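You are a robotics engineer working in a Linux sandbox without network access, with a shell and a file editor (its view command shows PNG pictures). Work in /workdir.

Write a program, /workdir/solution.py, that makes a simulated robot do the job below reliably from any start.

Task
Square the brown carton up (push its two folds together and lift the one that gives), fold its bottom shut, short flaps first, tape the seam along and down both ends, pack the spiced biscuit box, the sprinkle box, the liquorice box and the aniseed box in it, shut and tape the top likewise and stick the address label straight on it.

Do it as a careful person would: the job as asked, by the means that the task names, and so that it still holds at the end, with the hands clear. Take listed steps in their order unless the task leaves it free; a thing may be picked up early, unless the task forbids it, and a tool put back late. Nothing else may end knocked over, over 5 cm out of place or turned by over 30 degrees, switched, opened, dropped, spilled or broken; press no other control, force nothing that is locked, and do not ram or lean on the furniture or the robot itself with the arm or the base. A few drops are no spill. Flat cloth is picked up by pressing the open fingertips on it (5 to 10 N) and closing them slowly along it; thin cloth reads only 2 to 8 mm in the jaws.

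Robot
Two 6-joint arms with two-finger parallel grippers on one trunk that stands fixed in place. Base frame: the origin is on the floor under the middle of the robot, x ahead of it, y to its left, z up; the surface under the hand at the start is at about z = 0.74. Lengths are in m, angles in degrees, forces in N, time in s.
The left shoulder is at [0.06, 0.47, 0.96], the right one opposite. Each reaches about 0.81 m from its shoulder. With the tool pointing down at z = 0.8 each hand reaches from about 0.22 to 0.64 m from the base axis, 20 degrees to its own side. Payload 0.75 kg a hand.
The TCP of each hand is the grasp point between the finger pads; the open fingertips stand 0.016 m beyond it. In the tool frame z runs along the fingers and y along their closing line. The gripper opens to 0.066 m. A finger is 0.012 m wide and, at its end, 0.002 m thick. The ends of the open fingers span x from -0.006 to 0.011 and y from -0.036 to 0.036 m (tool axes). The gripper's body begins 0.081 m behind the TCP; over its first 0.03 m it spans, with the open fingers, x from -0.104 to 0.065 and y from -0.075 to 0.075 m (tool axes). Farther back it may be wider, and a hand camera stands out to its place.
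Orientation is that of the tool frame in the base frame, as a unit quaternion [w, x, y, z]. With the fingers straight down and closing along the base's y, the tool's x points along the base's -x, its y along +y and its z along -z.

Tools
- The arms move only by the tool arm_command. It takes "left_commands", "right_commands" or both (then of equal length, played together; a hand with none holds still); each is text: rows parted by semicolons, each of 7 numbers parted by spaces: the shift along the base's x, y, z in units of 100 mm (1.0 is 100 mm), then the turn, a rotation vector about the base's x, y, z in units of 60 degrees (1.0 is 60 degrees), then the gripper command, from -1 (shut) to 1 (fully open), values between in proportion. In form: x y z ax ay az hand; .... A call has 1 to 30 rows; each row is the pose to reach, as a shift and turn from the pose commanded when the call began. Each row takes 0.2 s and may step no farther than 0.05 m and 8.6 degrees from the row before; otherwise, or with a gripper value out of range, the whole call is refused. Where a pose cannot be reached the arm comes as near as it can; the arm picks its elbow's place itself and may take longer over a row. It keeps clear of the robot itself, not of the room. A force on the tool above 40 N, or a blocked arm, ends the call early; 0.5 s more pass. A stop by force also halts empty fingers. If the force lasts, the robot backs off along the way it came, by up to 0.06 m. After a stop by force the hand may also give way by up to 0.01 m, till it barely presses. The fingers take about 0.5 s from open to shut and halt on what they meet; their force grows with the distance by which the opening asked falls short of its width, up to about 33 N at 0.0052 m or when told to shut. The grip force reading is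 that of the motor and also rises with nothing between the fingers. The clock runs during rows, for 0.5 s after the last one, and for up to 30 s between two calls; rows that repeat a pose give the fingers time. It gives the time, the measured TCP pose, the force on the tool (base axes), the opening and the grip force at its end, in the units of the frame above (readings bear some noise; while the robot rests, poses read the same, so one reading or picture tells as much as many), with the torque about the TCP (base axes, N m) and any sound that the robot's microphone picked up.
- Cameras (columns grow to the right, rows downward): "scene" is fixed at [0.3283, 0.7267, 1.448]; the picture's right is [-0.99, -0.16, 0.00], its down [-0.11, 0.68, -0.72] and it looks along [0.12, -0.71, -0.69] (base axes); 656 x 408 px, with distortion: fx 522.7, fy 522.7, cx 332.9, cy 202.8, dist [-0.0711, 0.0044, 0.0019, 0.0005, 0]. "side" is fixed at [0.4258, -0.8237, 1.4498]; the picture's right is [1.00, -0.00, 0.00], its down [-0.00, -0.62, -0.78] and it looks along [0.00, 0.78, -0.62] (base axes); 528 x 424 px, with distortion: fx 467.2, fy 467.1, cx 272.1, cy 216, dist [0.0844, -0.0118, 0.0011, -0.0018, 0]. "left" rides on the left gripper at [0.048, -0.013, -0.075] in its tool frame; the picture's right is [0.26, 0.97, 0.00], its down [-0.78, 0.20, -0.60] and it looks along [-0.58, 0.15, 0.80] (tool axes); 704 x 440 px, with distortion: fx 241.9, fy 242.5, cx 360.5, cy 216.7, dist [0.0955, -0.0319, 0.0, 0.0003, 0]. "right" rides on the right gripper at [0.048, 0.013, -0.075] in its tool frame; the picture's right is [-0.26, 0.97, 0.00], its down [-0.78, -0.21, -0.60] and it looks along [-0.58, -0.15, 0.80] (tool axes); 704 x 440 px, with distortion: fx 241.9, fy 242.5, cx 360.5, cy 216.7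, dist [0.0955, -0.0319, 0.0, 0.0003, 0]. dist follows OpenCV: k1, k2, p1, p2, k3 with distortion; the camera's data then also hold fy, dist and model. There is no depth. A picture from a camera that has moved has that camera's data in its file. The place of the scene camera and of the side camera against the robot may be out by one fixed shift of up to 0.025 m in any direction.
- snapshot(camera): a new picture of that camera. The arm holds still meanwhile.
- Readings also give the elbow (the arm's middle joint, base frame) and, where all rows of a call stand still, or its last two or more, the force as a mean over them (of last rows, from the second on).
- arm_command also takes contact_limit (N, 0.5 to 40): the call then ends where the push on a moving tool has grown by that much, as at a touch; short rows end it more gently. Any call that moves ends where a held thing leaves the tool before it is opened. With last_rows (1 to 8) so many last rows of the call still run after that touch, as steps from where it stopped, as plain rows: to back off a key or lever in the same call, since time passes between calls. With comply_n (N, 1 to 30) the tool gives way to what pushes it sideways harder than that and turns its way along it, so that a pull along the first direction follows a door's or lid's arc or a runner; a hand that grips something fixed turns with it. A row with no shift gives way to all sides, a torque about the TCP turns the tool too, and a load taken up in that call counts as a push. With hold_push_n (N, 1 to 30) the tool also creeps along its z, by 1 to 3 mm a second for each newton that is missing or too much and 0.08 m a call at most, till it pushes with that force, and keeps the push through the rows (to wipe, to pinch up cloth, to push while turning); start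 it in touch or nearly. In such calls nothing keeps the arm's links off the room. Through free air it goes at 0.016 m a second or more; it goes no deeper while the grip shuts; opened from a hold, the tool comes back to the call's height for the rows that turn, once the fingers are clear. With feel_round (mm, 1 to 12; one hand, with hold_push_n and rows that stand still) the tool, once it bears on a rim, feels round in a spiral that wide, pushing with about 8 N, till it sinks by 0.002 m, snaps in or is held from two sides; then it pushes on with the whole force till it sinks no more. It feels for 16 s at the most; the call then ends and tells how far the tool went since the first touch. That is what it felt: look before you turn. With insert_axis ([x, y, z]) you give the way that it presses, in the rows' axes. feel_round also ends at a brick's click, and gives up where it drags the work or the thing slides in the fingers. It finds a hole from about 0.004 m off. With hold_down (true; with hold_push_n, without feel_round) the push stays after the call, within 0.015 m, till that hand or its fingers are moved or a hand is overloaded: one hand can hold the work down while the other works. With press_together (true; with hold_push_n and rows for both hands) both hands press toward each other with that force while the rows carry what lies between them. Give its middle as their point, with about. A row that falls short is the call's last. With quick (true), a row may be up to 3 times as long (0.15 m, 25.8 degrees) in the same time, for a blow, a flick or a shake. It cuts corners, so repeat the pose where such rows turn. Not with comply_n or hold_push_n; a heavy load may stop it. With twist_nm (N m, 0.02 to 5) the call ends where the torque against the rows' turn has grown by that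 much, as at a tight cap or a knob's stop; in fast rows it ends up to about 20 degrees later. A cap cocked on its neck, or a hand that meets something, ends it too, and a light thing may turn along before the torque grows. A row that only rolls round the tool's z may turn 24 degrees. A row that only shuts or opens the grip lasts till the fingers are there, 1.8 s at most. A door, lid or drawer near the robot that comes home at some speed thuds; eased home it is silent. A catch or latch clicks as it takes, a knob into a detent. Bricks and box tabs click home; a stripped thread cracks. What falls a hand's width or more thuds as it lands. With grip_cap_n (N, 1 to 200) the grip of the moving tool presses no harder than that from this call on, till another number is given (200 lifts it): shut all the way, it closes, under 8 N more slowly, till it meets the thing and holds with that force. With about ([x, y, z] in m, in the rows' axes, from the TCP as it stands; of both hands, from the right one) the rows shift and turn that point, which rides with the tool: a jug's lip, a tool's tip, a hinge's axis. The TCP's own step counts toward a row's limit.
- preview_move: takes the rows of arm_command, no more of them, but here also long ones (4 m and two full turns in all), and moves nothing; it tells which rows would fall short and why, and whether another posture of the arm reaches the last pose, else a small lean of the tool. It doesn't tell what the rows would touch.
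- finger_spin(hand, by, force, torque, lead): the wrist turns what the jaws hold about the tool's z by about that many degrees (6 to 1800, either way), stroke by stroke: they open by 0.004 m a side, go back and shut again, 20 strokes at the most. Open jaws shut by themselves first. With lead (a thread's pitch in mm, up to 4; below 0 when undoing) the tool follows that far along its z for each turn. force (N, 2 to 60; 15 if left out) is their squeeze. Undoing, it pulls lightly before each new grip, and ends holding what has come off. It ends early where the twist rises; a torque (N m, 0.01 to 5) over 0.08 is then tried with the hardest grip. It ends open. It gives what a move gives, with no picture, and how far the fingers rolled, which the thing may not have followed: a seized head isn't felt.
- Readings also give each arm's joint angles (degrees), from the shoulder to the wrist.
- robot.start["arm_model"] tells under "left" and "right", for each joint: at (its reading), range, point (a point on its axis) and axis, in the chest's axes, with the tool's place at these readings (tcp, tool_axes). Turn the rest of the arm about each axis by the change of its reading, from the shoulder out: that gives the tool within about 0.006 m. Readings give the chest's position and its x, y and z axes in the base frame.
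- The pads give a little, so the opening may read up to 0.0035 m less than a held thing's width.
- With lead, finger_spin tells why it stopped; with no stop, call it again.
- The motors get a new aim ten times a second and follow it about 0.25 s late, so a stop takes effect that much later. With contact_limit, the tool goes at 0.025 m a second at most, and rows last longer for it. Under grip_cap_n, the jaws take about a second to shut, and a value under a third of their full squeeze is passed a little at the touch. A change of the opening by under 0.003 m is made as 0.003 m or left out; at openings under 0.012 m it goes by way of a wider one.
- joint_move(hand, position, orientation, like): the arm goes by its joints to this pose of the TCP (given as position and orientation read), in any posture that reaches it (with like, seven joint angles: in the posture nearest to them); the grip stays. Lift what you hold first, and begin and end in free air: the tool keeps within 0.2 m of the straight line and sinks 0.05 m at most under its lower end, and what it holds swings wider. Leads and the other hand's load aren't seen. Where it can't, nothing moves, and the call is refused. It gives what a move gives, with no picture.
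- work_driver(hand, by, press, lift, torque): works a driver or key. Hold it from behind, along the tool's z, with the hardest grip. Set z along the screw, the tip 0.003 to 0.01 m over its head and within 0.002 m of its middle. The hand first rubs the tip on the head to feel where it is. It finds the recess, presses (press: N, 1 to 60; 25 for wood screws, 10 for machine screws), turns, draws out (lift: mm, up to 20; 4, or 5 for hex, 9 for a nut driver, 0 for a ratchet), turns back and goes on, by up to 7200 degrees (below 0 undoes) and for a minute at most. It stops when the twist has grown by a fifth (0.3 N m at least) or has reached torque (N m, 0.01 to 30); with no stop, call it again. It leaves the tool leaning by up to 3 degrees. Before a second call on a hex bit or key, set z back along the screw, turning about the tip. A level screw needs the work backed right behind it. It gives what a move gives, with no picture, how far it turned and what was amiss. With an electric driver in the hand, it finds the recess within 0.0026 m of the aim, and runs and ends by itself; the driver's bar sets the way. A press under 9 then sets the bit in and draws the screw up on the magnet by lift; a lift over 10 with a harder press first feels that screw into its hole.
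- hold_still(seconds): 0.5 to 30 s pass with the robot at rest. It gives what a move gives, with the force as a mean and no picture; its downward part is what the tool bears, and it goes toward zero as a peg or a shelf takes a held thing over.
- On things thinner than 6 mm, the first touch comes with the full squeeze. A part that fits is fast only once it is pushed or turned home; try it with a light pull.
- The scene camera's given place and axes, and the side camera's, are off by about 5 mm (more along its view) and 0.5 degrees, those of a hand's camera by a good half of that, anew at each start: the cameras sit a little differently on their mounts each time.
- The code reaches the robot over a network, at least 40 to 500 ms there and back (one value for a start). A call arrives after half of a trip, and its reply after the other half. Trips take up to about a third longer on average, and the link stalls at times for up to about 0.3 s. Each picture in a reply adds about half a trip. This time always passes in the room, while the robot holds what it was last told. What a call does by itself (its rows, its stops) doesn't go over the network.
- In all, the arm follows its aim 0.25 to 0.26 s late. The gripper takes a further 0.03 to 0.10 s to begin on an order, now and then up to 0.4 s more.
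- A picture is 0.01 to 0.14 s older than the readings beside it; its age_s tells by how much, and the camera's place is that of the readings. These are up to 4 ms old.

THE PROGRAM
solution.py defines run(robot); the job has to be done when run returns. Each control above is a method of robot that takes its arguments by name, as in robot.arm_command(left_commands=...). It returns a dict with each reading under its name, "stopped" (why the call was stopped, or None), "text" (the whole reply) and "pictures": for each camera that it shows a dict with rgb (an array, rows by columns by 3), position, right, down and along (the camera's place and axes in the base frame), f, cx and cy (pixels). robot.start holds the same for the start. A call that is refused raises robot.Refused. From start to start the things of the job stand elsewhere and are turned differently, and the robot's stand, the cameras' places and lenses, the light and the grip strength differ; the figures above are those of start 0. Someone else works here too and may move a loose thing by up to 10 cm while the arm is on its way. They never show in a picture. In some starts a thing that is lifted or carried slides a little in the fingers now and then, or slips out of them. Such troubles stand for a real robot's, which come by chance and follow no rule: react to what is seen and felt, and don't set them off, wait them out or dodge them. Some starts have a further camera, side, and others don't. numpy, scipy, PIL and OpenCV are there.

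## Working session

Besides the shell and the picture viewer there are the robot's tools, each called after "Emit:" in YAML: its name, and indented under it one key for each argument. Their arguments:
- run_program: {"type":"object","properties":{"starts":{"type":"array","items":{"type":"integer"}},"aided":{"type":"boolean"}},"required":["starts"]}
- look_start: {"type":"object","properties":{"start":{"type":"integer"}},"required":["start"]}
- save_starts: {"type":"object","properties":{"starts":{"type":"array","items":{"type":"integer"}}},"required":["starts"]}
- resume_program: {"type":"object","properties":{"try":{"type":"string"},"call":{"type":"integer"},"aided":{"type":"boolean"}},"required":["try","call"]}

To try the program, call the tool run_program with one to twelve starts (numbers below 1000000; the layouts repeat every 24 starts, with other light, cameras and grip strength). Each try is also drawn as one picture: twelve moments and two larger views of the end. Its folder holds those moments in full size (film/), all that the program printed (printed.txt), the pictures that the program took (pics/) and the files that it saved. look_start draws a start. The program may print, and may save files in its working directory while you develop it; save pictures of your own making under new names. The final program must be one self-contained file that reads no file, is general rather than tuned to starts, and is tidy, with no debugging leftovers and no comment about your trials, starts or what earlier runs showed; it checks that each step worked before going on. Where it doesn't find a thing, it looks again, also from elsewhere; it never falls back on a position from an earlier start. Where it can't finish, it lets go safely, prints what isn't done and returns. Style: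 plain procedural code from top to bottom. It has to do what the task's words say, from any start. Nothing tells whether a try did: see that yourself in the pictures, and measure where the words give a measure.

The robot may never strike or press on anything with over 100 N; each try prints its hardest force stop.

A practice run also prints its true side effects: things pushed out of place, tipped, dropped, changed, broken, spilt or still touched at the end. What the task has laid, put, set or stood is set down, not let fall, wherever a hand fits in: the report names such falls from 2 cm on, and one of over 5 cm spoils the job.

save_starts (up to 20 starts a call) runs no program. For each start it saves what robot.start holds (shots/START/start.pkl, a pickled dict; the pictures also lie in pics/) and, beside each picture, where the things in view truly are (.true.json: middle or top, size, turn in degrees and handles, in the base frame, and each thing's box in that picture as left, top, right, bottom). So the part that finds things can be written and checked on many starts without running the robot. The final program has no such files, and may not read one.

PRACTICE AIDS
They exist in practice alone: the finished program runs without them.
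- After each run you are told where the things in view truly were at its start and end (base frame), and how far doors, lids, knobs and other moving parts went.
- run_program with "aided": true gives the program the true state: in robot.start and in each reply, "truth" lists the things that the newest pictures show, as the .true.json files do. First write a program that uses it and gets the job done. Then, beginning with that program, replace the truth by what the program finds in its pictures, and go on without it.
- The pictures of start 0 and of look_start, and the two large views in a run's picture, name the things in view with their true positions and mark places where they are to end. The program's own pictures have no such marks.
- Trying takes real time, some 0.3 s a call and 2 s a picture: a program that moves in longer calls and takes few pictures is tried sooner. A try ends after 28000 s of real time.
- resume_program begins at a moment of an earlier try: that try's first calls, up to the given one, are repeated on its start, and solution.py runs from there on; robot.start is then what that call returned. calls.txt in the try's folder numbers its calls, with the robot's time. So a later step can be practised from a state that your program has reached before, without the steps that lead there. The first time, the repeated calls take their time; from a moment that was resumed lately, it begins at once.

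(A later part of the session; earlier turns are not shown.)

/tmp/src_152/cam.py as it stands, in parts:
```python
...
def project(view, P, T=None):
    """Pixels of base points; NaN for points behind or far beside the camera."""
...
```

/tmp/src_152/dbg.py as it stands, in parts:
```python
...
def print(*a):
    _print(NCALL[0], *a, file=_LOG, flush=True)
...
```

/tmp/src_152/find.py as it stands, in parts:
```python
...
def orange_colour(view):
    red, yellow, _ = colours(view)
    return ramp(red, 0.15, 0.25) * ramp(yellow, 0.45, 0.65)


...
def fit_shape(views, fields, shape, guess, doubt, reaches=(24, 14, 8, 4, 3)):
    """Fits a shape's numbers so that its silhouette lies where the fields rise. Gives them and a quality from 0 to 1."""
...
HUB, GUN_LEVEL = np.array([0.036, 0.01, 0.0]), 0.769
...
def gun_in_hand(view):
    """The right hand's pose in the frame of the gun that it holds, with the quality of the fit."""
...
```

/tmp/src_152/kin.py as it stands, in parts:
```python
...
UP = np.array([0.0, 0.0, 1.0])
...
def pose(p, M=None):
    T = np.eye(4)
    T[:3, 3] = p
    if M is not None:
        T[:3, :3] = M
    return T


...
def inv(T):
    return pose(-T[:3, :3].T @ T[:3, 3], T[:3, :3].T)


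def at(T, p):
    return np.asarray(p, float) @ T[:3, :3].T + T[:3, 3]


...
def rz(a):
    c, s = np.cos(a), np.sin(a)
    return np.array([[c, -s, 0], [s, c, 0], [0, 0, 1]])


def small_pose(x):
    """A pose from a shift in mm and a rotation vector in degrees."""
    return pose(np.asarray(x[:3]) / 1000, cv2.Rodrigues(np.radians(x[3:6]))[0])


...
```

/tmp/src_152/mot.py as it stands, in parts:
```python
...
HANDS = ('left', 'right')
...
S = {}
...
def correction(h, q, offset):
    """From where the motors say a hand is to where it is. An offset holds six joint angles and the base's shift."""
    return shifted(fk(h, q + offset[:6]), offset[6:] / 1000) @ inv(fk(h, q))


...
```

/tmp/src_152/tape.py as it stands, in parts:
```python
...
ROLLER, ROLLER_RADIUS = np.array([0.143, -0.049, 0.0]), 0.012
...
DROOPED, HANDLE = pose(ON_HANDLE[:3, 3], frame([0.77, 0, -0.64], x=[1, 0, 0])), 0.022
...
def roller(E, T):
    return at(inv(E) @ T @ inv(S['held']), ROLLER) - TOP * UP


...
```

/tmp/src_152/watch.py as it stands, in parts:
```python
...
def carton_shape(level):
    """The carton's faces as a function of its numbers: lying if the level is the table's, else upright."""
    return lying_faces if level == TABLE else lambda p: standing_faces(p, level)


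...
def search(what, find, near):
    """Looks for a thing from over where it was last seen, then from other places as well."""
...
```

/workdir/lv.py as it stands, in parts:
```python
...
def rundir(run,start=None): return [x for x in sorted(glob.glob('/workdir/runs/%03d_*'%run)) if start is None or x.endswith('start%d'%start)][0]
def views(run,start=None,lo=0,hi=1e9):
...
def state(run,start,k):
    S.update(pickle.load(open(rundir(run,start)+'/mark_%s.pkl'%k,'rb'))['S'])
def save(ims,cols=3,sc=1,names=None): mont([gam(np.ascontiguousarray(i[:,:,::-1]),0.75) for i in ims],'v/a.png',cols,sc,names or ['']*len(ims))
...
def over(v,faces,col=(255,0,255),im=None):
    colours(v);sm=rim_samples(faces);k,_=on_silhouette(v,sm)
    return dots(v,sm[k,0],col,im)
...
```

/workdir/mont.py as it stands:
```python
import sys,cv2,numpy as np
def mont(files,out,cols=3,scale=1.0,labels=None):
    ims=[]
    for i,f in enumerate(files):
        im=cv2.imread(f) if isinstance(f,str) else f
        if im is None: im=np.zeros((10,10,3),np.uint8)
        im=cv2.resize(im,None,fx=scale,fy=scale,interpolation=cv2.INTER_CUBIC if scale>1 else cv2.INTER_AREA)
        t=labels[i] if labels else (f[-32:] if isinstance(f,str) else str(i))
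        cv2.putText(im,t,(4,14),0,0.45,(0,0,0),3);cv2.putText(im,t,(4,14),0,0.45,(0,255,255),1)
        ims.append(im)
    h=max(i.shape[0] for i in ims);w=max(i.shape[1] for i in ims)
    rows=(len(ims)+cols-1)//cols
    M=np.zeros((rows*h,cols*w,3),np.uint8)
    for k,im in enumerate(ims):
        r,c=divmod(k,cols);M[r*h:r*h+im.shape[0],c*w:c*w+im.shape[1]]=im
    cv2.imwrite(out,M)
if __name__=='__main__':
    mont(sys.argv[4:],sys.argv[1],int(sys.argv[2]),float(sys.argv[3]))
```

```bash
cd /workdir && cat lv.py; cat src/find.py | sed -n 1,270p
```

```text
PARTS='kin cam mot see sq stand flap turn tape pack label find watch start'.split()
import sys,glob,json,pickle,os
exec(''.join(open('/workdir/src/%s.py'%p).read() for p in PARTS))
from dev import gam,draw
from mont import mont
np.set_printoptions(precision=3,suppress=True,linewidth=200)
def dprint(*a): print(*a)
def rundir(run,start=None): return [x for x in sorted(glob.glob('/workdir/runs/%03d_*'%run)) if start is None or x.endswith('start%d'%start)][0]
def views(run,start=None,lo=0,hi=1e9):
    d=rundir(run,start);A=pickle.load(open(d+'/views.pkl','rb'))
    fs=sorted(glob.glob(d+'/pics/*.png'),key=lambda f:int(os.path.basename(f).split('_')[0]))[-len(A):]
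    V=[]
    for v,f in zip(A,fs):
        assert f.endswith(v['camera']+'.png')
        if lo<=v['n']<=hi:
            for k in ('colours','clear'): v.pop(k,0)
            v['rgb']=np.ascontiguousarray(cv2.imread(f)[:,:,::-1]);V.append(v)
    return V
def state(run,start,k):
    S.update(pickle.load(open(rundir(run,start)+'/mark_%s.pkl'%k,'rb'))['S'])
def save(ims,cols=3,sc=1,names=None): mont([gam(np.ascontiguousarray(i[:,:,::-1]),0.75) for i in ims],'v/a.png',cols,sc,names or ['']*len(ims))
def gl(TR):
    g=TR['blue tape gun'];c=np.array(g['centre']);d=c-np.array(g['handles'][0])
    return level_pose(c[0],c[1],np.degrees(np.arctan2(d[1],d[0])-np.arctan2(0.0175,0.0935)),0.769)
def dif(A,B,m=360):
    D=inv(B)@A;return '%3.0f %3.0f %5.1f'%(*(D[:2,3]*1000),(np.degrees(np.arctan2(D[1,0],D[0,0]))+m/2)%m-m/2)
def dots(v,P,col=(255,0,255),im=None,r=1):
    im=v['rgb'].copy() if im is None else im
    for p in project(v,np.reshape(P,(-1,3))):
        if np.isfinite(p).all(): cv2.circle(im,(int(round(p[0])),int(round(p[1]))),r,col,-1)
    return im
def over(v,faces,col=(255,0,255),im=None):
    colours(v);sm=rim_samples(faces);k,_=on_silhouette(v,sm)
    return dots(v,sm[k,0],col,im)
def mm(v): return ' '.join('%.0f' % x for x in np.array(v) * 1000)


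# Finding the things

def blue_colour(view, pale=0.0):
    """How blue each pixel is; pale makes up for the colour that overexposure takes away."""
    red, yellow, bright = colours(view)
    gain = 1 + pale * ramp(bright, 225, 255)
    return ramp(-red * gain, 0.08, 0.2) * ramp(-yellow * gain, 0.05, 0.18)


def red_colour(view):
    red, yellow, _ = colours(view)
    return ramp(red - yellow, 0.15, 0.35) * ramp(red, 0.1, 0.25)


def yellow_colour(view):
    red, yellow, _ = colours(view)
    return ramp(yellow - 1.6 * red, 0.2, 0.4) * ramp(red, -0.03, 0.03)


def orange_colour(view):
    red, yellow, _ = colours(view)
    return ramp(red, 0.15, 0.25) * ramp(yellow, 0.45, 0.65)


def grey_colour(view):
    red, yellow, _ = colours(view)
    return ramp(np.abs(red - 0.03), 0.17, 0.1) * ramp(np.abs(yellow - 0.03), 0.25, 0.17) * (1 - table_colour(view))


def black_colour(view):
    return grey_colour(view) * ramp(colours(view)[2], 235, 190) - blue_colour(view, 1.5)


def whiteness(view):
    """How much whiter than the table each pixel is, as a logarithm."""
    least = np.log(cv2.GaussianBlur(view['rgb'].min(2).astype(np.float32), (0, 0), 0.7) + 4)
    return least - np.average(least, weights=table_colour(view) + 1e-3)


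def seen_from_above(views, fields, levels):
    """The mean of the pictures' fields on some levels over the table."""
    total = sum(from_above(v, f, z) for v, f in zip(views, fields) for z in levels)
    count = sum(from_above(v, 1, z) for v in views for z in levels)
    return total / (count + 0.1 * len(levels) * len(views))


def around(place, reach):
    return np.hypot(MAP_X - place[0], MAP_Y - place[1]) < reach


def disc(middle, radius):
    rim = np.array([rz(a)[:, 0] * radius * 1.007 + middle for a in np.radians(np.arange(0, 361, 15))])
    return np.array([[middle, *rim[k:k + 3]] for k in range(0, 24, 2)])


def rim_samples(faces):
    """Edge samples round each of some four-cornered faces."""
    along = (np.roll(faces, -1, 1) - faces)[:, :, None]
    P = faces[:, :, None] + along * np.linspace(0.08, 0.92, 10)[:, None]
    return np.stack([P, P + 0.02 * along, P + 0.02 * (faces.mean(1)[:, None, None] - P)], 3).reshape(-1, 3, 3)


def on_silhouette(view, samples):
    """Which edge samples bound the picture of the faces, with the pixels just inside and just outside them."""
    p, n = across_edges(view, samples)
    covered = np.zeros(view['clear'].shape, np.uint8)
    for face in p.reshape(-1, 40, 2):
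        face = face[np.isfinite(face[:, 0])]
        if len(face) > 2:
            cv2.fillPoly(covered, [np.round(face).astype(np.int32)], 1)
    uv = p[:, None] + n[:, None] * np.array([3, -3, -6])[:, None]
    chosen = np.flatnonzero((sample(view['clear'], uv) > 0.99).all(1) & (sample(covered, uv)[:, 1:] == 0).all(1))
    return chosen, uv[chosen, :2]


def agreement(views, fields, faces):
    """Counts the samples of the faces' silhouettes where the fields rise as they should, are low inside, and are high outside."""
    samples, counts = rim_samples(faces), np.zeros(3)
    for v, field in zip(views, fields):
        uv = on_silhouette(v, samples)[1]
        inside, outside = sample(field, uv).T if len(uv) else np.zeros((2, 1))
        counts += (inside - outside > 0.6).sum(), (inside < -0.5).sum(), (outside > 0.7).sum()
    return counts


def fit_shape(views, fields, shape, guess, doubt, reaches=(24, 14, 8, 4, 3)):
    """Fits a shape's numbers so that its silhouette lies where the fields rise. Gives them and a quality from 0 to 1."""
    n, x = len(guess), np.zeros(len(guess) + 2 * len(views))
    slack = np.array([[0.8 if v['camera'] in HANDS else 2.5] for v in views])

    def misses(x):
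        P = rim_samples(shape(guess + x[:n] * doubt))[:, 0]
        return [edge_misses(v, P[k], f) + f[2] @ shift for v, (k, f), shift in zip(views, found, x[n:].reshape(-1, 2) * slack)]

    for reach in reaches:
        samples, found = rim_samples(shape(guess + x[:n] * doubt)), []
        for v, field in zip(views, fields):
            k = np.append(on_silhouette(v, samples)[0], 0)
            found.append((k, find_edges(v, field, samples[k], reach)))
        x = descend(misses, x, max(reach / 5, 0.7))
    counts = agreement(views, fields, shape(guess + x[:n] * doubt))
    return guess + x[:n] * doubt, counts[0] / (counts.sum() + 10)


def find_box(views, name, last=None, known=None):
    """A box's pose and its size as it lies, with the quality of the fit. Its last pose and a known size narrow the search."""
    own = [BOX_COLOURS[name](v) for v in views]
    levels = TABLE + np.array([0.012, 0.028])
    tint = seen_from_above(views, own, levels)
    score = 1.8 * tint - 0.4 * ramp(seen_from_above(views, map(table_colour, views), levels), 0, 0.35)
    outline = rectangle(*BOXES[name][:2], 0.016)
    allowed = (MAP_X > 0.22) & ((MAP_Y > -0.22) if last is None else around(last[:3, 3], 0.16))
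    best = best_place(score, outline, 0.1, range(0, 180, 10), allowed)[1:]
    places = [best] + [best_place(score, outline, 0.1, best[2] + np.arange(a, a + 60, 10), around(best, 0.045))[1:] for a in (35, 95)]
    if last is not None:
        places.append((*last[:2, 3], yaw_of(last)))
    fields, fits = [0.4 * c - table_colour(v) for v, c in zip(views, own)], []
    back_or_side = [(BOXES[name], 0.0), (BOXES[name][[0, 2, 1]], -0.08)]
    for place, (size, favour) in itertools.product(places, back_or_side if known is None else [(known, 0.0)]):
        faces = cuboid(*(size[:, None] * [[-0.5, 0.5], [-0.5, 0.5], [0, 1]]))
        p, quality = fit_shape(views, fields, lambda p: at(level_pose(*p), faces), np.array(place), [0.015, 0.015, 12], (14, 8, 4, 3))
        fits.append((level_pose(*p), size, quality + favour - 0.3 * (tint[around(p, 0.03)].mean() < 0.02)))
    return max(fits, key=lambda fit: fit[2])


BOX_COLOURS = dict(zip(BOXES, (red_colour, yellow_colour, black_colour, lambda view: blue_colour(view, 1.5))))
HUB, GUN_LEVEL = np.array([0.036, 0.01, 0.0]), 0.769


def gun_faces():
    """The blue parts of the tape gun: the hub's upper side and the handle."""
    handle = [cuboid(xs, (-0.027, -0.006), (-0.015, 0.015)) for xs in ((-0.152, -0.08), (-0.08, -0.024))]
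    return np.vstack([disc(HUB + 0.0245 * UP, 0.0355), *handle])


def gun_in_hand(view):
    """The right hand's pose in the frame of the gun that it holds, with the quality of the fit."""
    def held(p):
        return ON_HANDLE @ inv(small_pose(p))

    view = dict(view, T=inv(view['tool']) @ view['read'] @ small_pose(S['mount']['right']))
    fits = [fit_shape([view], [2 * blue_colour(view) - 1], lambda p: at(inv(held(p)), gun_faces()),
                      np.array([0, 0, 0, 0, droop, 0.0]), [5, 1, 5, 0.5, 8, 0.5], (40, 24, 12, 6, 4)) for droop in (0, -12, -24)]
    p, quality = max(fits, key=lambda fit: fit[1])
    return held(p), quality


def find_gun(views, last=None):
    """The lying gun's pose, with the quality of the fit. Its last pose narrows the search."""
    def seen(x, y):
        r, off = np.hypot(x - HUB[0], y - HUB[1]), np.maximum(np.abs(x + 0.089) - 0.064, np.abs(y + 0.016) - 0.012)
        return np.where((r < 0.037) | (off < 0), 1.0, -0.5 * ((r < 0.055) | (off < 0.015)))

    fields = [blue_colour(v) - table_colour(v) - orange_colour(v) * (v['camera'] == 'right') for v in views]
    score = seen_from_above(views, [blue_colour(v) for v in views], [GUN_LEVEL + 0.02])
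    places = [best_place(score, seen, 0.18, range(-180, 180, 6), (MAP_Y < -0.1) if last is None else around(last[:3, 3], 0.16))[1:]]
    if last is not None:
        places.append((*last[:2, 3], yaw_of(last)))
    fits = [fit_shape(views, fields, lambda p: at(level_pose(*p, GUN_LEVEL), gun_faces()), np.array(place),
                      [0.015, 0.015, 8], (14, 8, 4, 3)) for place in places]
    p, quality = max(fits, key=lambda fit: fit[1])
    return level_pose(*p, GUN_LEVEL), quality


def label_face():
    return cuboid(*(LABEL[:, None] * [-0.5, 0.5]), (0, 0))[-1:]


def fit_label(views, level, near, yaws):
    """The label on a level, within a few centimetres of a place."""
    score = seen_from_above(views, [np.clip(whiteness(v), -0.3, 1.2) for v in views], [level])
    fits = []
    for place in (best_place(score + 0.3, rectangle(*LABEL, 0.019), 0.11, yaws, around(near, 0.06))[1:], (*near[:2], np.mean(yaws))):
        paper = at(level_pose(*place, level), lattice((-0.04, 0.04), (-0.028, 0.028), (0, 0), 5))[None]
        fields = [np.clip(4 * (whiteness(v) - np.percentile(sample(whiteness(v), project(v, paper)), 75)) + 1, -1, 1) for v in views]
        fits.append(fit_shape(views, fields, lambda p: at(level_pose(*p, level), label_face()), np.array(place),
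                              [0.012, 0.012, 8], (12, 6, 3)))
    p, quality = max(fits, key=lambda fit: fit[1])
    return level_pose(*p, level), quality


def find_label(views):
    """The label on its feeder, which is the one grey block on the right."""
    score = seen_from_above(views, [grey_colour(v) - table_colour(v) for v in views], [LABEL_LEVEL - 0.005])
    _, x, y, _ = best_place(score, rectangle(0.135, 0.118, 0.03), 0.14, range(-45, 45, 15), around([0.65, -0.36], 0.27))
    return fit_label(views, LABEL_LEVEL, (x - 0.015, y), range(-66, 67, 6))


def carton_faces(shear, upper, lower):
    """The walls and flaps of the upright carton; flaps are given by their angles: near, far, left, right."""
    a = np.radians(shear)
    x, y = (SHORT / 2 + CARD * np.cos(a)) * rz(a)[:, 0], np.array([0, LONG / 2 + CARD * np.cos(a), 0])
    faces = []
    for k, (out, half) in enumerate(((-x, y), (x, y), (y, x), (-y, x))):
        inward = unit(np.cross(half, UP)) * -np.sign(np.cross(half, UP) @ out)
        faces.append([out + i * half + j * TOP * UP for i, j in ((-1, -1), (1, -1), (1, 1), (-1, 1))])
        for up, angle in ((UP, np.radians(upper[k])), (-UP, np.radians(lower[k]))):
            hinge, edge = out + up * (RIM + 0.002 * np.sin(angle)), half - unit(half) * 0.005
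            free = (FLAP if k < 2 else FLAP - CARD) * (up * np.cos(angle) + inward * np.sin(angle))
            faces.append([hinge - edge, hinge + edge, hinge + edge + free, hinge - edge + free])
    return np.array(faces)


def lying_tube(x, y, yaw, angle):
    """The middle of the tube that lies on a long wall at x and y, with its short walls raised by an angle."""
    t = np.radians(angle)
    return level_pose(x, y, yaw) @ pose([0, -SHORT / 2 * np.cos(t), SIDE * np.sin(t) + CARD * np.cos(t) ** 2])


def lying_faces(p):
    return at(lying_tube(*p[:4]) @ pose([0, 0, 0], ry(-np.pi / 2)), carton_faces(p[3] - 90, p[4:8], p[8:12]))


def standing_faces(p, level):
    return at(level_pose(*p[:3], level), carton_faces(p[3], p[4:8], p[8:12]))


def in_sight(view, P, faces):
    """Which points none of some rectangular faces hides from a camera."""
    eye = view['T'][:3, 3]
    A = np.stack(np.broadcast_arrays(faces[:, 1] - faces[:, 0], faces[:, 3] - faces[:, 0], eye - P[:, None]), -1)
    u, v, t = (np.linalg.pinv(A) @ (eye - faces[:, 0])[..., None])[..., 0].T
    return ~((np.abs(u - 0.5) < 0.5) & (np.abs(v - 0.5) < 0.5) & (t < 0.97)).any(0)


def flap_contrast(view, faces, k):
    """How well a picture shows the three free edges of a flap, whatever lies behind them."""
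    if 'tones' not in view:
        view['tones'] = cv2.GaussianBlur(np.log(view['rgb'].astype(np.float32) + 10), (0, 0), 0.8)
    samples = rim_samples(faces[[k]])[10:]
    p, n = across_edges(view, samples)
    seen = in_sight(view, samples[:, 0], np.delete(faces, k, 0)) & (sample(view['clear'], p[None])[0] > 0.99)
    steps = lattice((-3, 3), (-3, 3), (0, 0), 7)[::7, :2]
    patch = sample(view['tones'], p[:, None] + steps @ np.stack([n, n[:, ::-1] * [1, -1]], 1)).reshape(-1, 7, 7, 3)
    across = np.linalg.norm((patch[:, 2:] - patch[:, :-2]).mean(2), axis=-1).max(1)
    along = np.linalg.norm((patch[:, :, 4:] - patch[:, :, :3]).mean(2), axis=-1).mean(1)
    return (ramp(across - along, 0.1, 0.7) - 0.4) @ (seen * np.repeat([1, 0.5, 1], 10))


def fit_carton(views, shape, guess, doubt, all_round):
    """Fits a carton's shape from where it is expected, from where its footprint fits and, if asked, from all round."""
    fields = [np.maximum(card_colour(v) + orange_colour(v), 0.65 * glare(v)) - table_colour(v) for v in views]

    def score(p):
        return agreement(views, fields, shape(p)) @ [1, -1, -1]

    def flap_score(p, k):
        if k > 1:
            return score(p)
        return agreement(views, fields, shape(p)) @ [0.3, -1, 0] + sum(flap_contrast(v, shape(p), 1 + 3 * k) for v in views)

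    corners = shape(guess).reshape(-1, 3)
    own = at(inv(level_pose(*guess[:3])), corners)
    levels = TABLE + own[:, 2].max() * np.array([0.2, 0.5, 0.8])
    _, *place = best_place(seen_from_above(views, fields, levels), rectangle(*np.ptp(own[:, :2], axis=0), 0.04), 0.3,
                           guess[2] + np.arange(-56, 57, 7), around(corners.mean(0), 0.2))
    guesses = [guess, np.array([*at(level_pose(*place), -(own.max(0) + own.min(0)) / 2)[:2], place[2], *guess[3:]])]
    if all_round:
        steps = itertools.product(*[np.arange(-4, 5) * 0.025] * 2, (-15, 0, 15), (-20, 0, 20))
        guesses += sorted((guess + np.pad(step, (0, 8)) for step in steps), key=score)[-3:]
    p = max((fit_shape(views, fields, shape, g, doubt) for g in guesses), key=lambda fit: fit[1])[0]
    sheared = max((p + np.eye(12)[3] * change for change in range(-28, 29, 4)), key=score)
    if score(sheared) > score(p) + 8:
        p = fit_shape(views, fields, shape, sheared, doubt)[0]
    for k, margin in ((2, 8), (3, 8), (0, 4), (1, 4)):
        bent = max((np.where(np.arange(12) == 4 + k, angle, p) for angle in range(-27, 94, 3)), key=lambda p: flap_score(p, k))
        p = bent if flap_score(bent, k) > flap_score(p, k) + margin else p
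    return fit_shape(views, fields, shape, p, np.multiply(doubt, np.repeat([1, 0.1, 1], [4, 2, 6])), (8, 4, 3))
```

```bash
cd /workdir && for d in runs/14[3-9]_* runs/15[013]_*; do f=$d/log.txt; [ -f $f ] || continue; awk -v d=$d '/pressed/{n=0} /^[0-9]+ +\. -?[0-9]+ -?[0-9]+ -?[0-9]+ \|/{n++; if(n==20 && $11!="|") printf "%s across %d along %d z %d\n", d, $11-$7, $12-$8, $13-$9}' $f | head -2; done | awk '{printf "%s  ", $0; if(NR%2==0) print ""}' | sed 's/runs\///g' | head -70
```

```text
143_start1008 across 7 along 1 z -1  143_start1008 across 4 along 0 z -3  
143_start1010 across -5 along 2 z -2  143_start1010 across -3 along 1 z -8  
143_start1013 across -4 along 5 z -1  143_start1013 across 7 along 1 z 0  
143_start1014 across 8 along -1 z 2  143_start1014 across 8 along -2 z 1  
143_start1016 across 9 along -2 z -1  143_start1016 across 12 along -1 z 0  
143_start1018 across 1 along -1 z 0  143_start1018 across 1 along 0 z -3  
143_start73 across 3 along 1 z 0  143_start73 across -4 along 2 z 0  
143_start75 across 5 along 0 z -3  143_start75 across 4 along 2 z -2  
143_start85 across 4 along -3 z -1  143_start85 across 21 along -3 z -8  
143_start89 across 6 along -13 z -8  143_start89 across 12 along -1 z -4  
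143_start95 across -3 along 0 z -3  143_start95 across -1 along -2 z -4  
153_start1044 across 21 along -13 z -3  153_start1044 across 24 along -14 z -5  
153_start1049 across 6 along -4 z -1  153_start1052 across 4 along -1 z -2  
153_start1052 across 3 along 0 z -2  
```

```bash
cd /workdir && cat > t1.py <<'E'
from lv import *
ims=[];names=[]
for run,st in ((153,1044),(153,1052),(143,85)):
    state(run,st,8)
    V=[v for v in views(run,st) if v['tag'] and 'tape the' in v['tag']]
    import re
    ns=[int(l.split()[0]) for l in open(rundir(run,st)+'/log.txt') if ' held 0' in l][:2]
    for n in ns[:1] if st==1044 else ns[1:2]:
        for v in V:
            if n-1<=v['n']<=n+4 and v['camera'] in HANDS and (v['camera']=='left' or v['n']<=n):
                level,p=v['maybe'][0]
                ims.append(over(v,carton_shape(level)(p)));names.append('%d %d %s'%(st,v['n'],v['camera']))
print(names)
save(ims,2,1,names)
E
python3 t1.py
```

```text
['1044 315 right', '1044 316 left', '1052 592 right', '1052 593 left', '85 561 right', '85 562 left']
```

View /workdir/v/a.png

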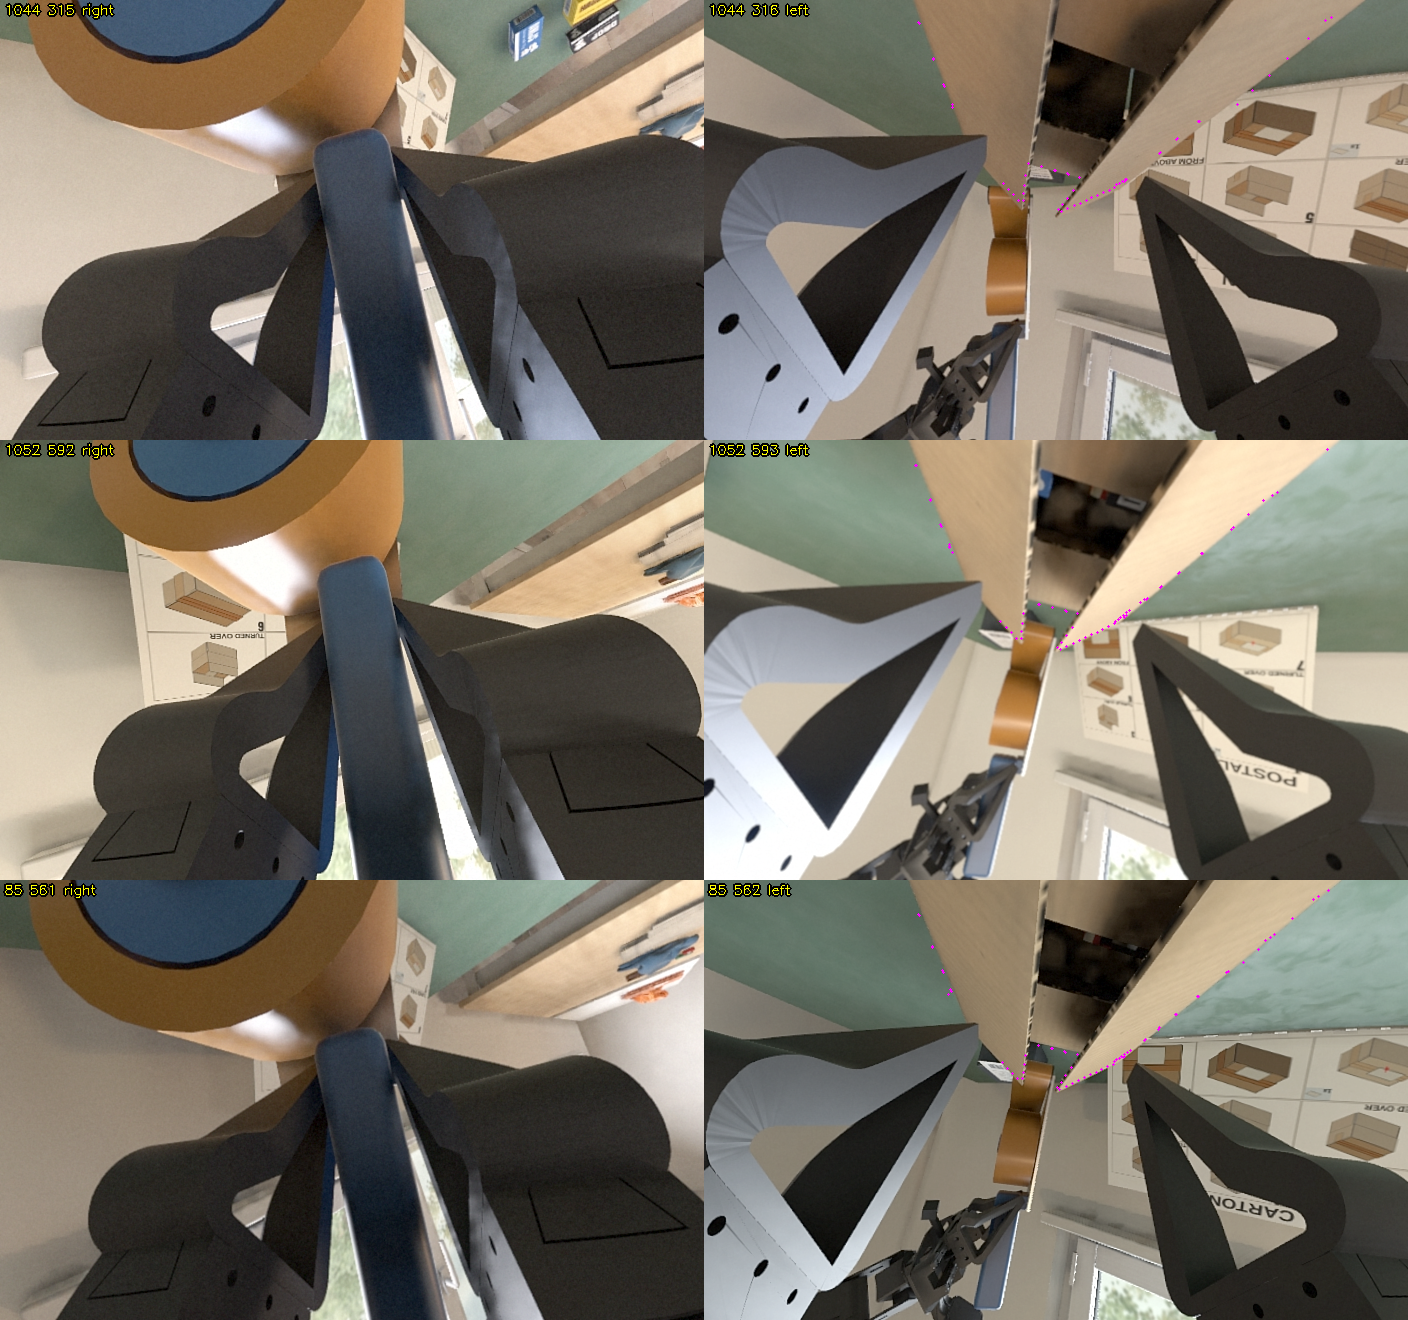

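```bash
cd /workdir && cat > t2.py <<'E'
from lv import *
ims=[];names=[]
def tape_faces(R=0.05):
    rim=[HUB+R*rz(a)[:,0] for a in np.radians(np.arange(0,361,20))]
    w=0.024*UP
    return np.array([[a-w,b-w,b+w,a+w] for a,b in zip(rim,rim[1:])])
for run,st,which in ((153,1044,0),(153,1052,0),(153,1052,1),(143,85,1),(153,1049,0),(143,1016,1)):
    state(run,st,8)
    V=[v for v in views(run,st) if v['tag'] and 'tape the' in v['tag']]
    n=[int(l.split()[0]) for l in open(rundir(run,st)+'/log.txt') if ' held 0' in l][which]
    r=[v for v in V if v['n']==n][0]
    l=[v for v in V if n<v['n']<=n+4 and v['camera']=='left'][0]
    held,q=gun_in_hand(r)
    G=correction('right',r['q'],S['offset']['right'])@r['tool']@inv(held)
    im=cv2.resize(l['rgb'],None,fx=3,fy=3,interpolation=cv2.INTER_CUBIC)
    P=np.vstack([at(G,tape_faces()).reshape(-1,3),at(G,[ROLLER+0.024*UP,ROLLER-0.024*UP])])
    for p in project(l,P): cv2.circle(im,(int(p[0]*3+1),int(p[1]*3+1)),2,(255,0,255),-1)
    c=project(l,at(G,[0.08,0,0]))*3
    x,y=int(c[0]),int(c[1])
    ims.append(im[max(y-300,0):y+300,x-200:x+200]);names.append('%d %d'%(st,n))
    o=cv2.resize((orange_colour(l)*255).astype(np.uint8),None,fx=3,fy=3)[max(y-300,0):y+300,x-200:x+200]
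save(ims,3,1,names)
E
python3 t2.py
```

```text
(no output)
```

View /workdir/v/a.png

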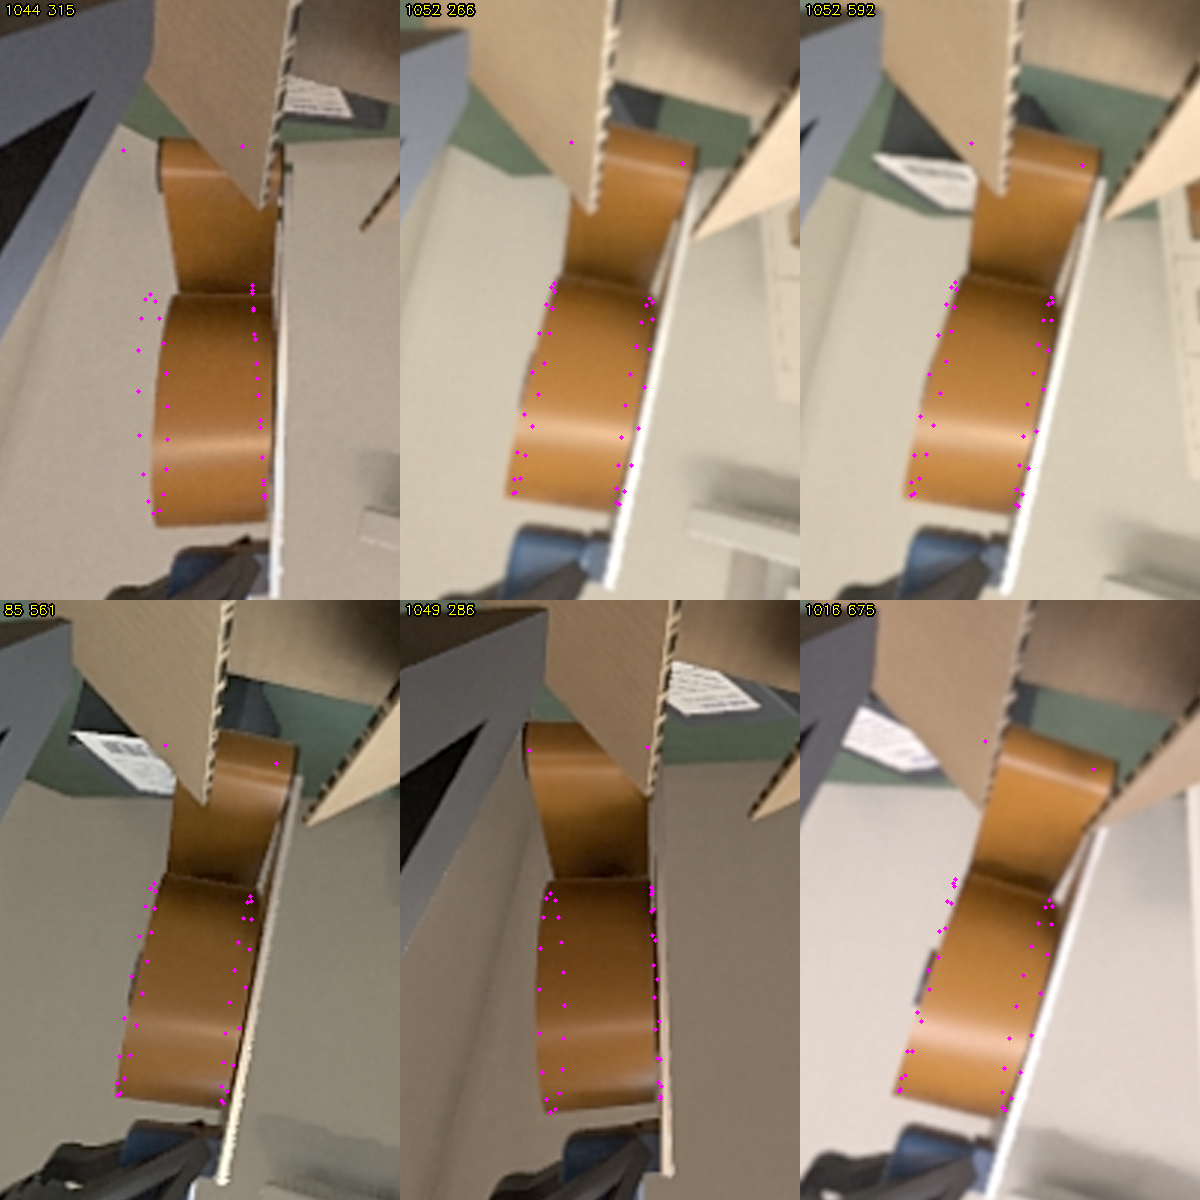

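```bash
cd /workdir && cat > t3.py <<'E'
from lv import *
import re
def tape_faces():
    """The roll and the tape that runs from it to the roller."""
    line = [ROLLER + [0.011, 0, 0]] + [HUB + 0.053 * rz(a)[:, 0] for a in np.radians(np.arange(45, 406, 30))]
    side = 0.024 * UP
    return np.array([[a - side, b - side, b + side, a + side] for a, b in zip(line, line[1:])])
def off(view,G):
    f=tape_faces()-ROLLER
    sh=lambda p: at(G @ pose(ROLLER) @ small_pose(p), f)
    p,q=fit_shape([view],[2*orange_colour(view)-1],sh,np.zeros(6),[6,4,12,1,5,1],(24,14,8,4))
    return p,q,sh(p)
ims=[];names=[]
for d in sorted(glob.glob('runs/14[3-9]_*')+glob.glob('runs/15[013]_*')):
    if not os.path.exists(d+'/views.pkl') or not os.path.exists(d+'/mark_8.pkl'): continue
    run,st=int(d[5:8]),int(d.split('start')[1])
    L=open(d+'/log.txt').read().split('\n')
    ns=[(i,int(l.split()[0])) for i,l in enumerate(L) if ' held 0' in l][:3]
    if not ns: continue
    state(run,st,8)
    for i,n in ns:
        V=views(run,st,n,n+4)
        r=[v for v in V if v['n']==n][0]
        l=[v for v in V if v['camera']=='left']
        if not l: continue
        l=l[0]
        held,q=gun_in_hand(r)
        if q<0.6: held=DROOPED
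        G=correction('right',r['q'],S['offset']['right'])@r['tool']@inv(held)
        p,qq,F=off(l,G)
        rows=[x for x in L[i:i+60] if re.match(r'\d+ +\. -?\d+ -?\d+ -?\d+ \| -?\d+ -?\d+ -?\d+ \| -?\d',x)]
        e=[int(x.split()[10])-int(x.split()[6]) for x in rows]
        w=[x for x in L[:i] if 'ERR' in x][-1]; ex,ey=map(float,w.split('ERR')[1].split()[:2]); yaw=np.radians(float(re.search(r'\] y(-?\d+)',w).group(1)))
        ce=ex*np.cos(yaw)+ey*np.sin(yaw)
        print(run,st,n,'q%.2f'%qq,'fit across %5.1f tilt %4.1f'%(-p[2],p[4]),'| true first %5.1f top %5.1f'%(np.mean(e[:3])+ce,np.median(e[14:28])+ce) if len(e)>16 else '','ce %.0f'%ce)
        im=cv2.resize(over(l,F),None,fx=2,fy=2);c=project(l,at(G,[0.08,0,0]))*2;x,y=int(c[0]),int(c[1])
        ims.append(im[max(y-200,0):y+200,x-120:x+120]);names.append('%d %d'%(st,n))
save(ims[-24:],8,0.8,names[-24:])
E
python3 t3.py
```

```text
143 1008 250 q0.65 fit across   1.4 tilt -0.1 | true first  -1.2 top  -4.3 ce -3
143 1008 654 q0.82 fit across   2.1 tilt  0.4 | true first  -3.2 top   3.1 ce 0
143 1010 217 q0.85 fit across  -0.3 tilt  0.8 | true first  -4.3 top -11.5 ce -2
143 1010 563 q0.86 fit across   0.9 tilt  1.0 | true first  -2.3 top  -5.3 ce 1
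143 1013 283 q0.91 fit across   3.8 tilt  1.3 | true first  -0.6 top  -8.8 ce -2
143 1013 665 q0.92 fit across  10.3 tilt  4.2 | true first   9.4 top   7.4 ce 1
143 1014 259 q0.73 fit across   2.1 tilt  2.1 | true first   1.0 top   6.8 ce -3
143 1014 580 q0.86 fit across   7.7 tilt  3.6 | true first   6.4 top   9.1 ce 1
143 1016 348 q0.75 fit across   3.0 tilt  2.8 | true first   3.3 top   5.0 ce -4
143 1016 675 q0.80 fit across   8.4 tilt  3.5 | true first   7.2 top   9.7 ce -2
143 1018 210 q0.86 fit across   1.6 tilt  1.8 | true first   2.9 top  -0.2 ce -1
143 1018 531 q0.90 fit across   0.6 tilt  0.4 | true first   2.8 top   3.1 ce 1
143 73 221 q0.85 fit across   7.0 tilt  2.9 | true first   3.9 top  -5.5 ce -3
143 73 544 q0.87 fit across   5.6 tilt  1.7 | true first   4.4 top  -4.8 ce 1
143 75 223 q0.85 fit across   1.1 tilt  1.6 | true first   1.8 top   0.8 ce -2
143 75 545 q0.87 fit across   1.2 tilt  0.8 | true first   4.2 top   1.0 ce 1
143 85 250 q0.73 fit across   4.2 tilt  1.4 | true first   4.7 top   2.1 ce -2
143 85 561 q0.80 fit across   7.5 tilt  2.8 | true first   8.8 top  20.6 ce 0
143 85 668 q0.88 fit across   1.7 tilt  0.5 | true first   2.8 top  -5.9 ce 0
143 89 261 q0.71 fit across   0.5 tilt  0.5 | true first  -2.2 top   2.5 ce -3
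143 89 366 q0.85 fit across   2.2 tilt  1.2 | true first  -3.2 top   7.8 ce -4
143 89 682 q0.81 fit across   4.5 tilt  2.1 | true first   1.8 top  13.1 ce 0
143 95 268 q0.84 fit across  -0.5 tilt  0.7 | true first  -4.8 top  -8.5 ce -3
143 95 731 q0.86 fit across   0.9 tilt  1.0 | true first   0.2 top  -2.7 ce 1
153 1044 315 q0.84 fit across  14.3 tilt  5.1 | true first  10.9 top  16.6 ce -5
153 1044 431 q0.86 fit across  15.8 tilt  4.7 | true first  10.4 top  18.7 ce -5
153 1044 540 q0.87 fit across  16.0 tilt  4.8 | true first  11.0 top  17.3 ce -5
153 1049 286 q0.79 fit across  -0.5 tilt  0.4 | true first   1.2 top   3.9 ce -2
153 1052 266 q0.84 fit across   4.8 tilt  2.9 | true first  -0.2 top  -5.9 ce -5
153 1052 592 q0.82 fit across   5.8 tilt  3.1 | true first   4.3 top   1.6 ce -1
153 1052 705 q0.86 fit across   2.8 tilt  1.3 | true first   1.0 top  -1.7 ce -1
```

```bash
cd /workdir && awk '/== 8 /{f=1} f' runs/153_start1044/log.txt | grep -E "rip|snap|Trouble|cover|pressed" | cut -c1-110 | head -60; python3 - <<'E'
from lv import *
V=[v for v in views(153,1044,406,408) if v['camera'] in HANDS]+[v for v in views(153,1044,431,432)]+[v for v in views(153,1044,495,497) if v['camera'] in HANDS]
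save([v['rgb'] for v in V],2,0.9,['%d %s'%(v['n'],v['camera']) for v in V])
E
```

```text
334   pressed | C[330 -159 876] y-43 t90 w88 L90 R90 F90 B90 F[-3  4 18][-2 -1 -5]
348    . 6 -95 -24 | -3 -118 -37 | 16 -142 -43 | 330 -160 F-8 M-0.74 rip
362    . -3 22 4 | 1 20 13 | 25 10 11 | 330 -160 F4 M0.30 snap
383    . 5 123 -8 | -1 139 -23 | 21 131 -25 | 331 -159 F-5 M0.61 rip
385    . 6 118 -34 | 1 138 -41 | 22 132 -45 | 331 -159 F-2 M0.66 rip
389    . 6 122 -44 | -1 135 -59 | 19 133 -65 | 331 -159 F-6 M0.47 snap
408   cover 0.00 30 5 | C[332 -152 876] y-40 t90 w89 L88 R88 F51 B53 F[ 3 -1  0][-9 -1 -4]
449   pressed | C[331 -150 876] y-41 t90 w88 L90 R90 F90 B90 F[-3  0 18][-2  0 -4]
478 Trouble: the tape gun does not bear on the carton
497   cover 0.00 30 0 | C[304 -126 876] y-38 t90 w89 L88 R88 F53 B53 F[ 5 -2  2][-7 -2 -2]
518   cover 0.00 30 5 | C[332 -163 876] y-42 t90 w89 L88 R88 F53 B53 F[ 4 -2  1][-8 -1 -3]
560   pressed | C[333 -163 876] y-42 t90 w88 L90 R90 F90 B90 F[-4  3 24][-2 -1 -5]
588 Trouble: the tape gun does not bear on the carton
607   cover 0.00 30 0 | C[308 -134 876] y-40 t90 w89 L88 R88 F53 B53 F[ 5 -3  2][-7 -1 -3]
628   cover 0.00 30 0 | C[332 -164 876] y-42 t90 w89 L88 R88 F53 B53 F[ 4 -3  1][-9  0 -3]
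670   pressed | C[331 -165 876] y-42 t90 w88 L90 R90 F90 B90 F[-4  2 24][-2 -1 -5]
684 Trouble: the tape gun does not bear on the carton
703   cover 0.00 30 0 | C[303 -135 876] y-39 t90 w89 L88 R88 F53 B53 F[ 4 -2  1][-8 -2 -3]
726   cover 0.00 30 5 | C[331 -162 876] y-42 t90 w88 L88 R89 F53 B53 F[ 4 -3  1][-8  0 -3]
768   pressed | C[328 -162 876] y-42 t90 w88 L90 R90 F90 B90 F[-2  3 22][-2 -1 -5]
797 Trouble: the tape gun does not bear on the carton
816   cover 0.00 30 0 | C[301 -131 876] y-40 t90 w88 L89 R89 F53 B53 F[ 4 -3  2][-8 -2 -2]
837   cover 0.00 30 5 | C[330 -162 876] y-42 t90 w88 L89 R89 F53 B53 F[ 3 -2  1][-8  0 -4]
878   pressed | C[328 -163 876] y-43 t90 w88 L90 R90 F90 B90 F[-4  4 17][-2 -1 -4]
907 Trouble: the tape gun does not bear on the carton
926   cover 0.00 30 5 | C[305 -135 876] y-41 t90 w88 L89 R89 F53 B53 F[ 5 -2  1][-9 -1 -3]
947   cover 0.00 30 0 | C[330 -164 876] y-42 t90 w88 L89 R89 F53 B53 F[ 4 -2  2][-9 -1 -2]
989   pressed | C[328 -163 876] y-42 t90 w88 L90 R90 F90 B90 F[-3  5 21][-1  1 -4]
1003 Trouble: the tape gun does not bear on the carton
1022   cover 0.00 30 0 | C[305 -136 876] y-40 t90 w89 L88 R88 F53 B53 F[ 4 -2  2][-7 -1 -1]
1043   cover 0.00 30 5 | C[331 -162 876] y-42 t90 w89 L88 R88 F53 B53 F[ 6 -3  1][-8  0 -3]
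1087   pressed | C[330 -162 876] y-42 t90 w88 L90 R90 F90 B90 F[-6  7 21][-2 -1 -5]
1101 Trouble: the tape gun does not bear on the carton
1120   cover 0.00 30 0 | C[306 -135 876] y-40 t90 w88 L89 R89 F53 B53 F[ 4 -3  0][-5 -1 -1]
```

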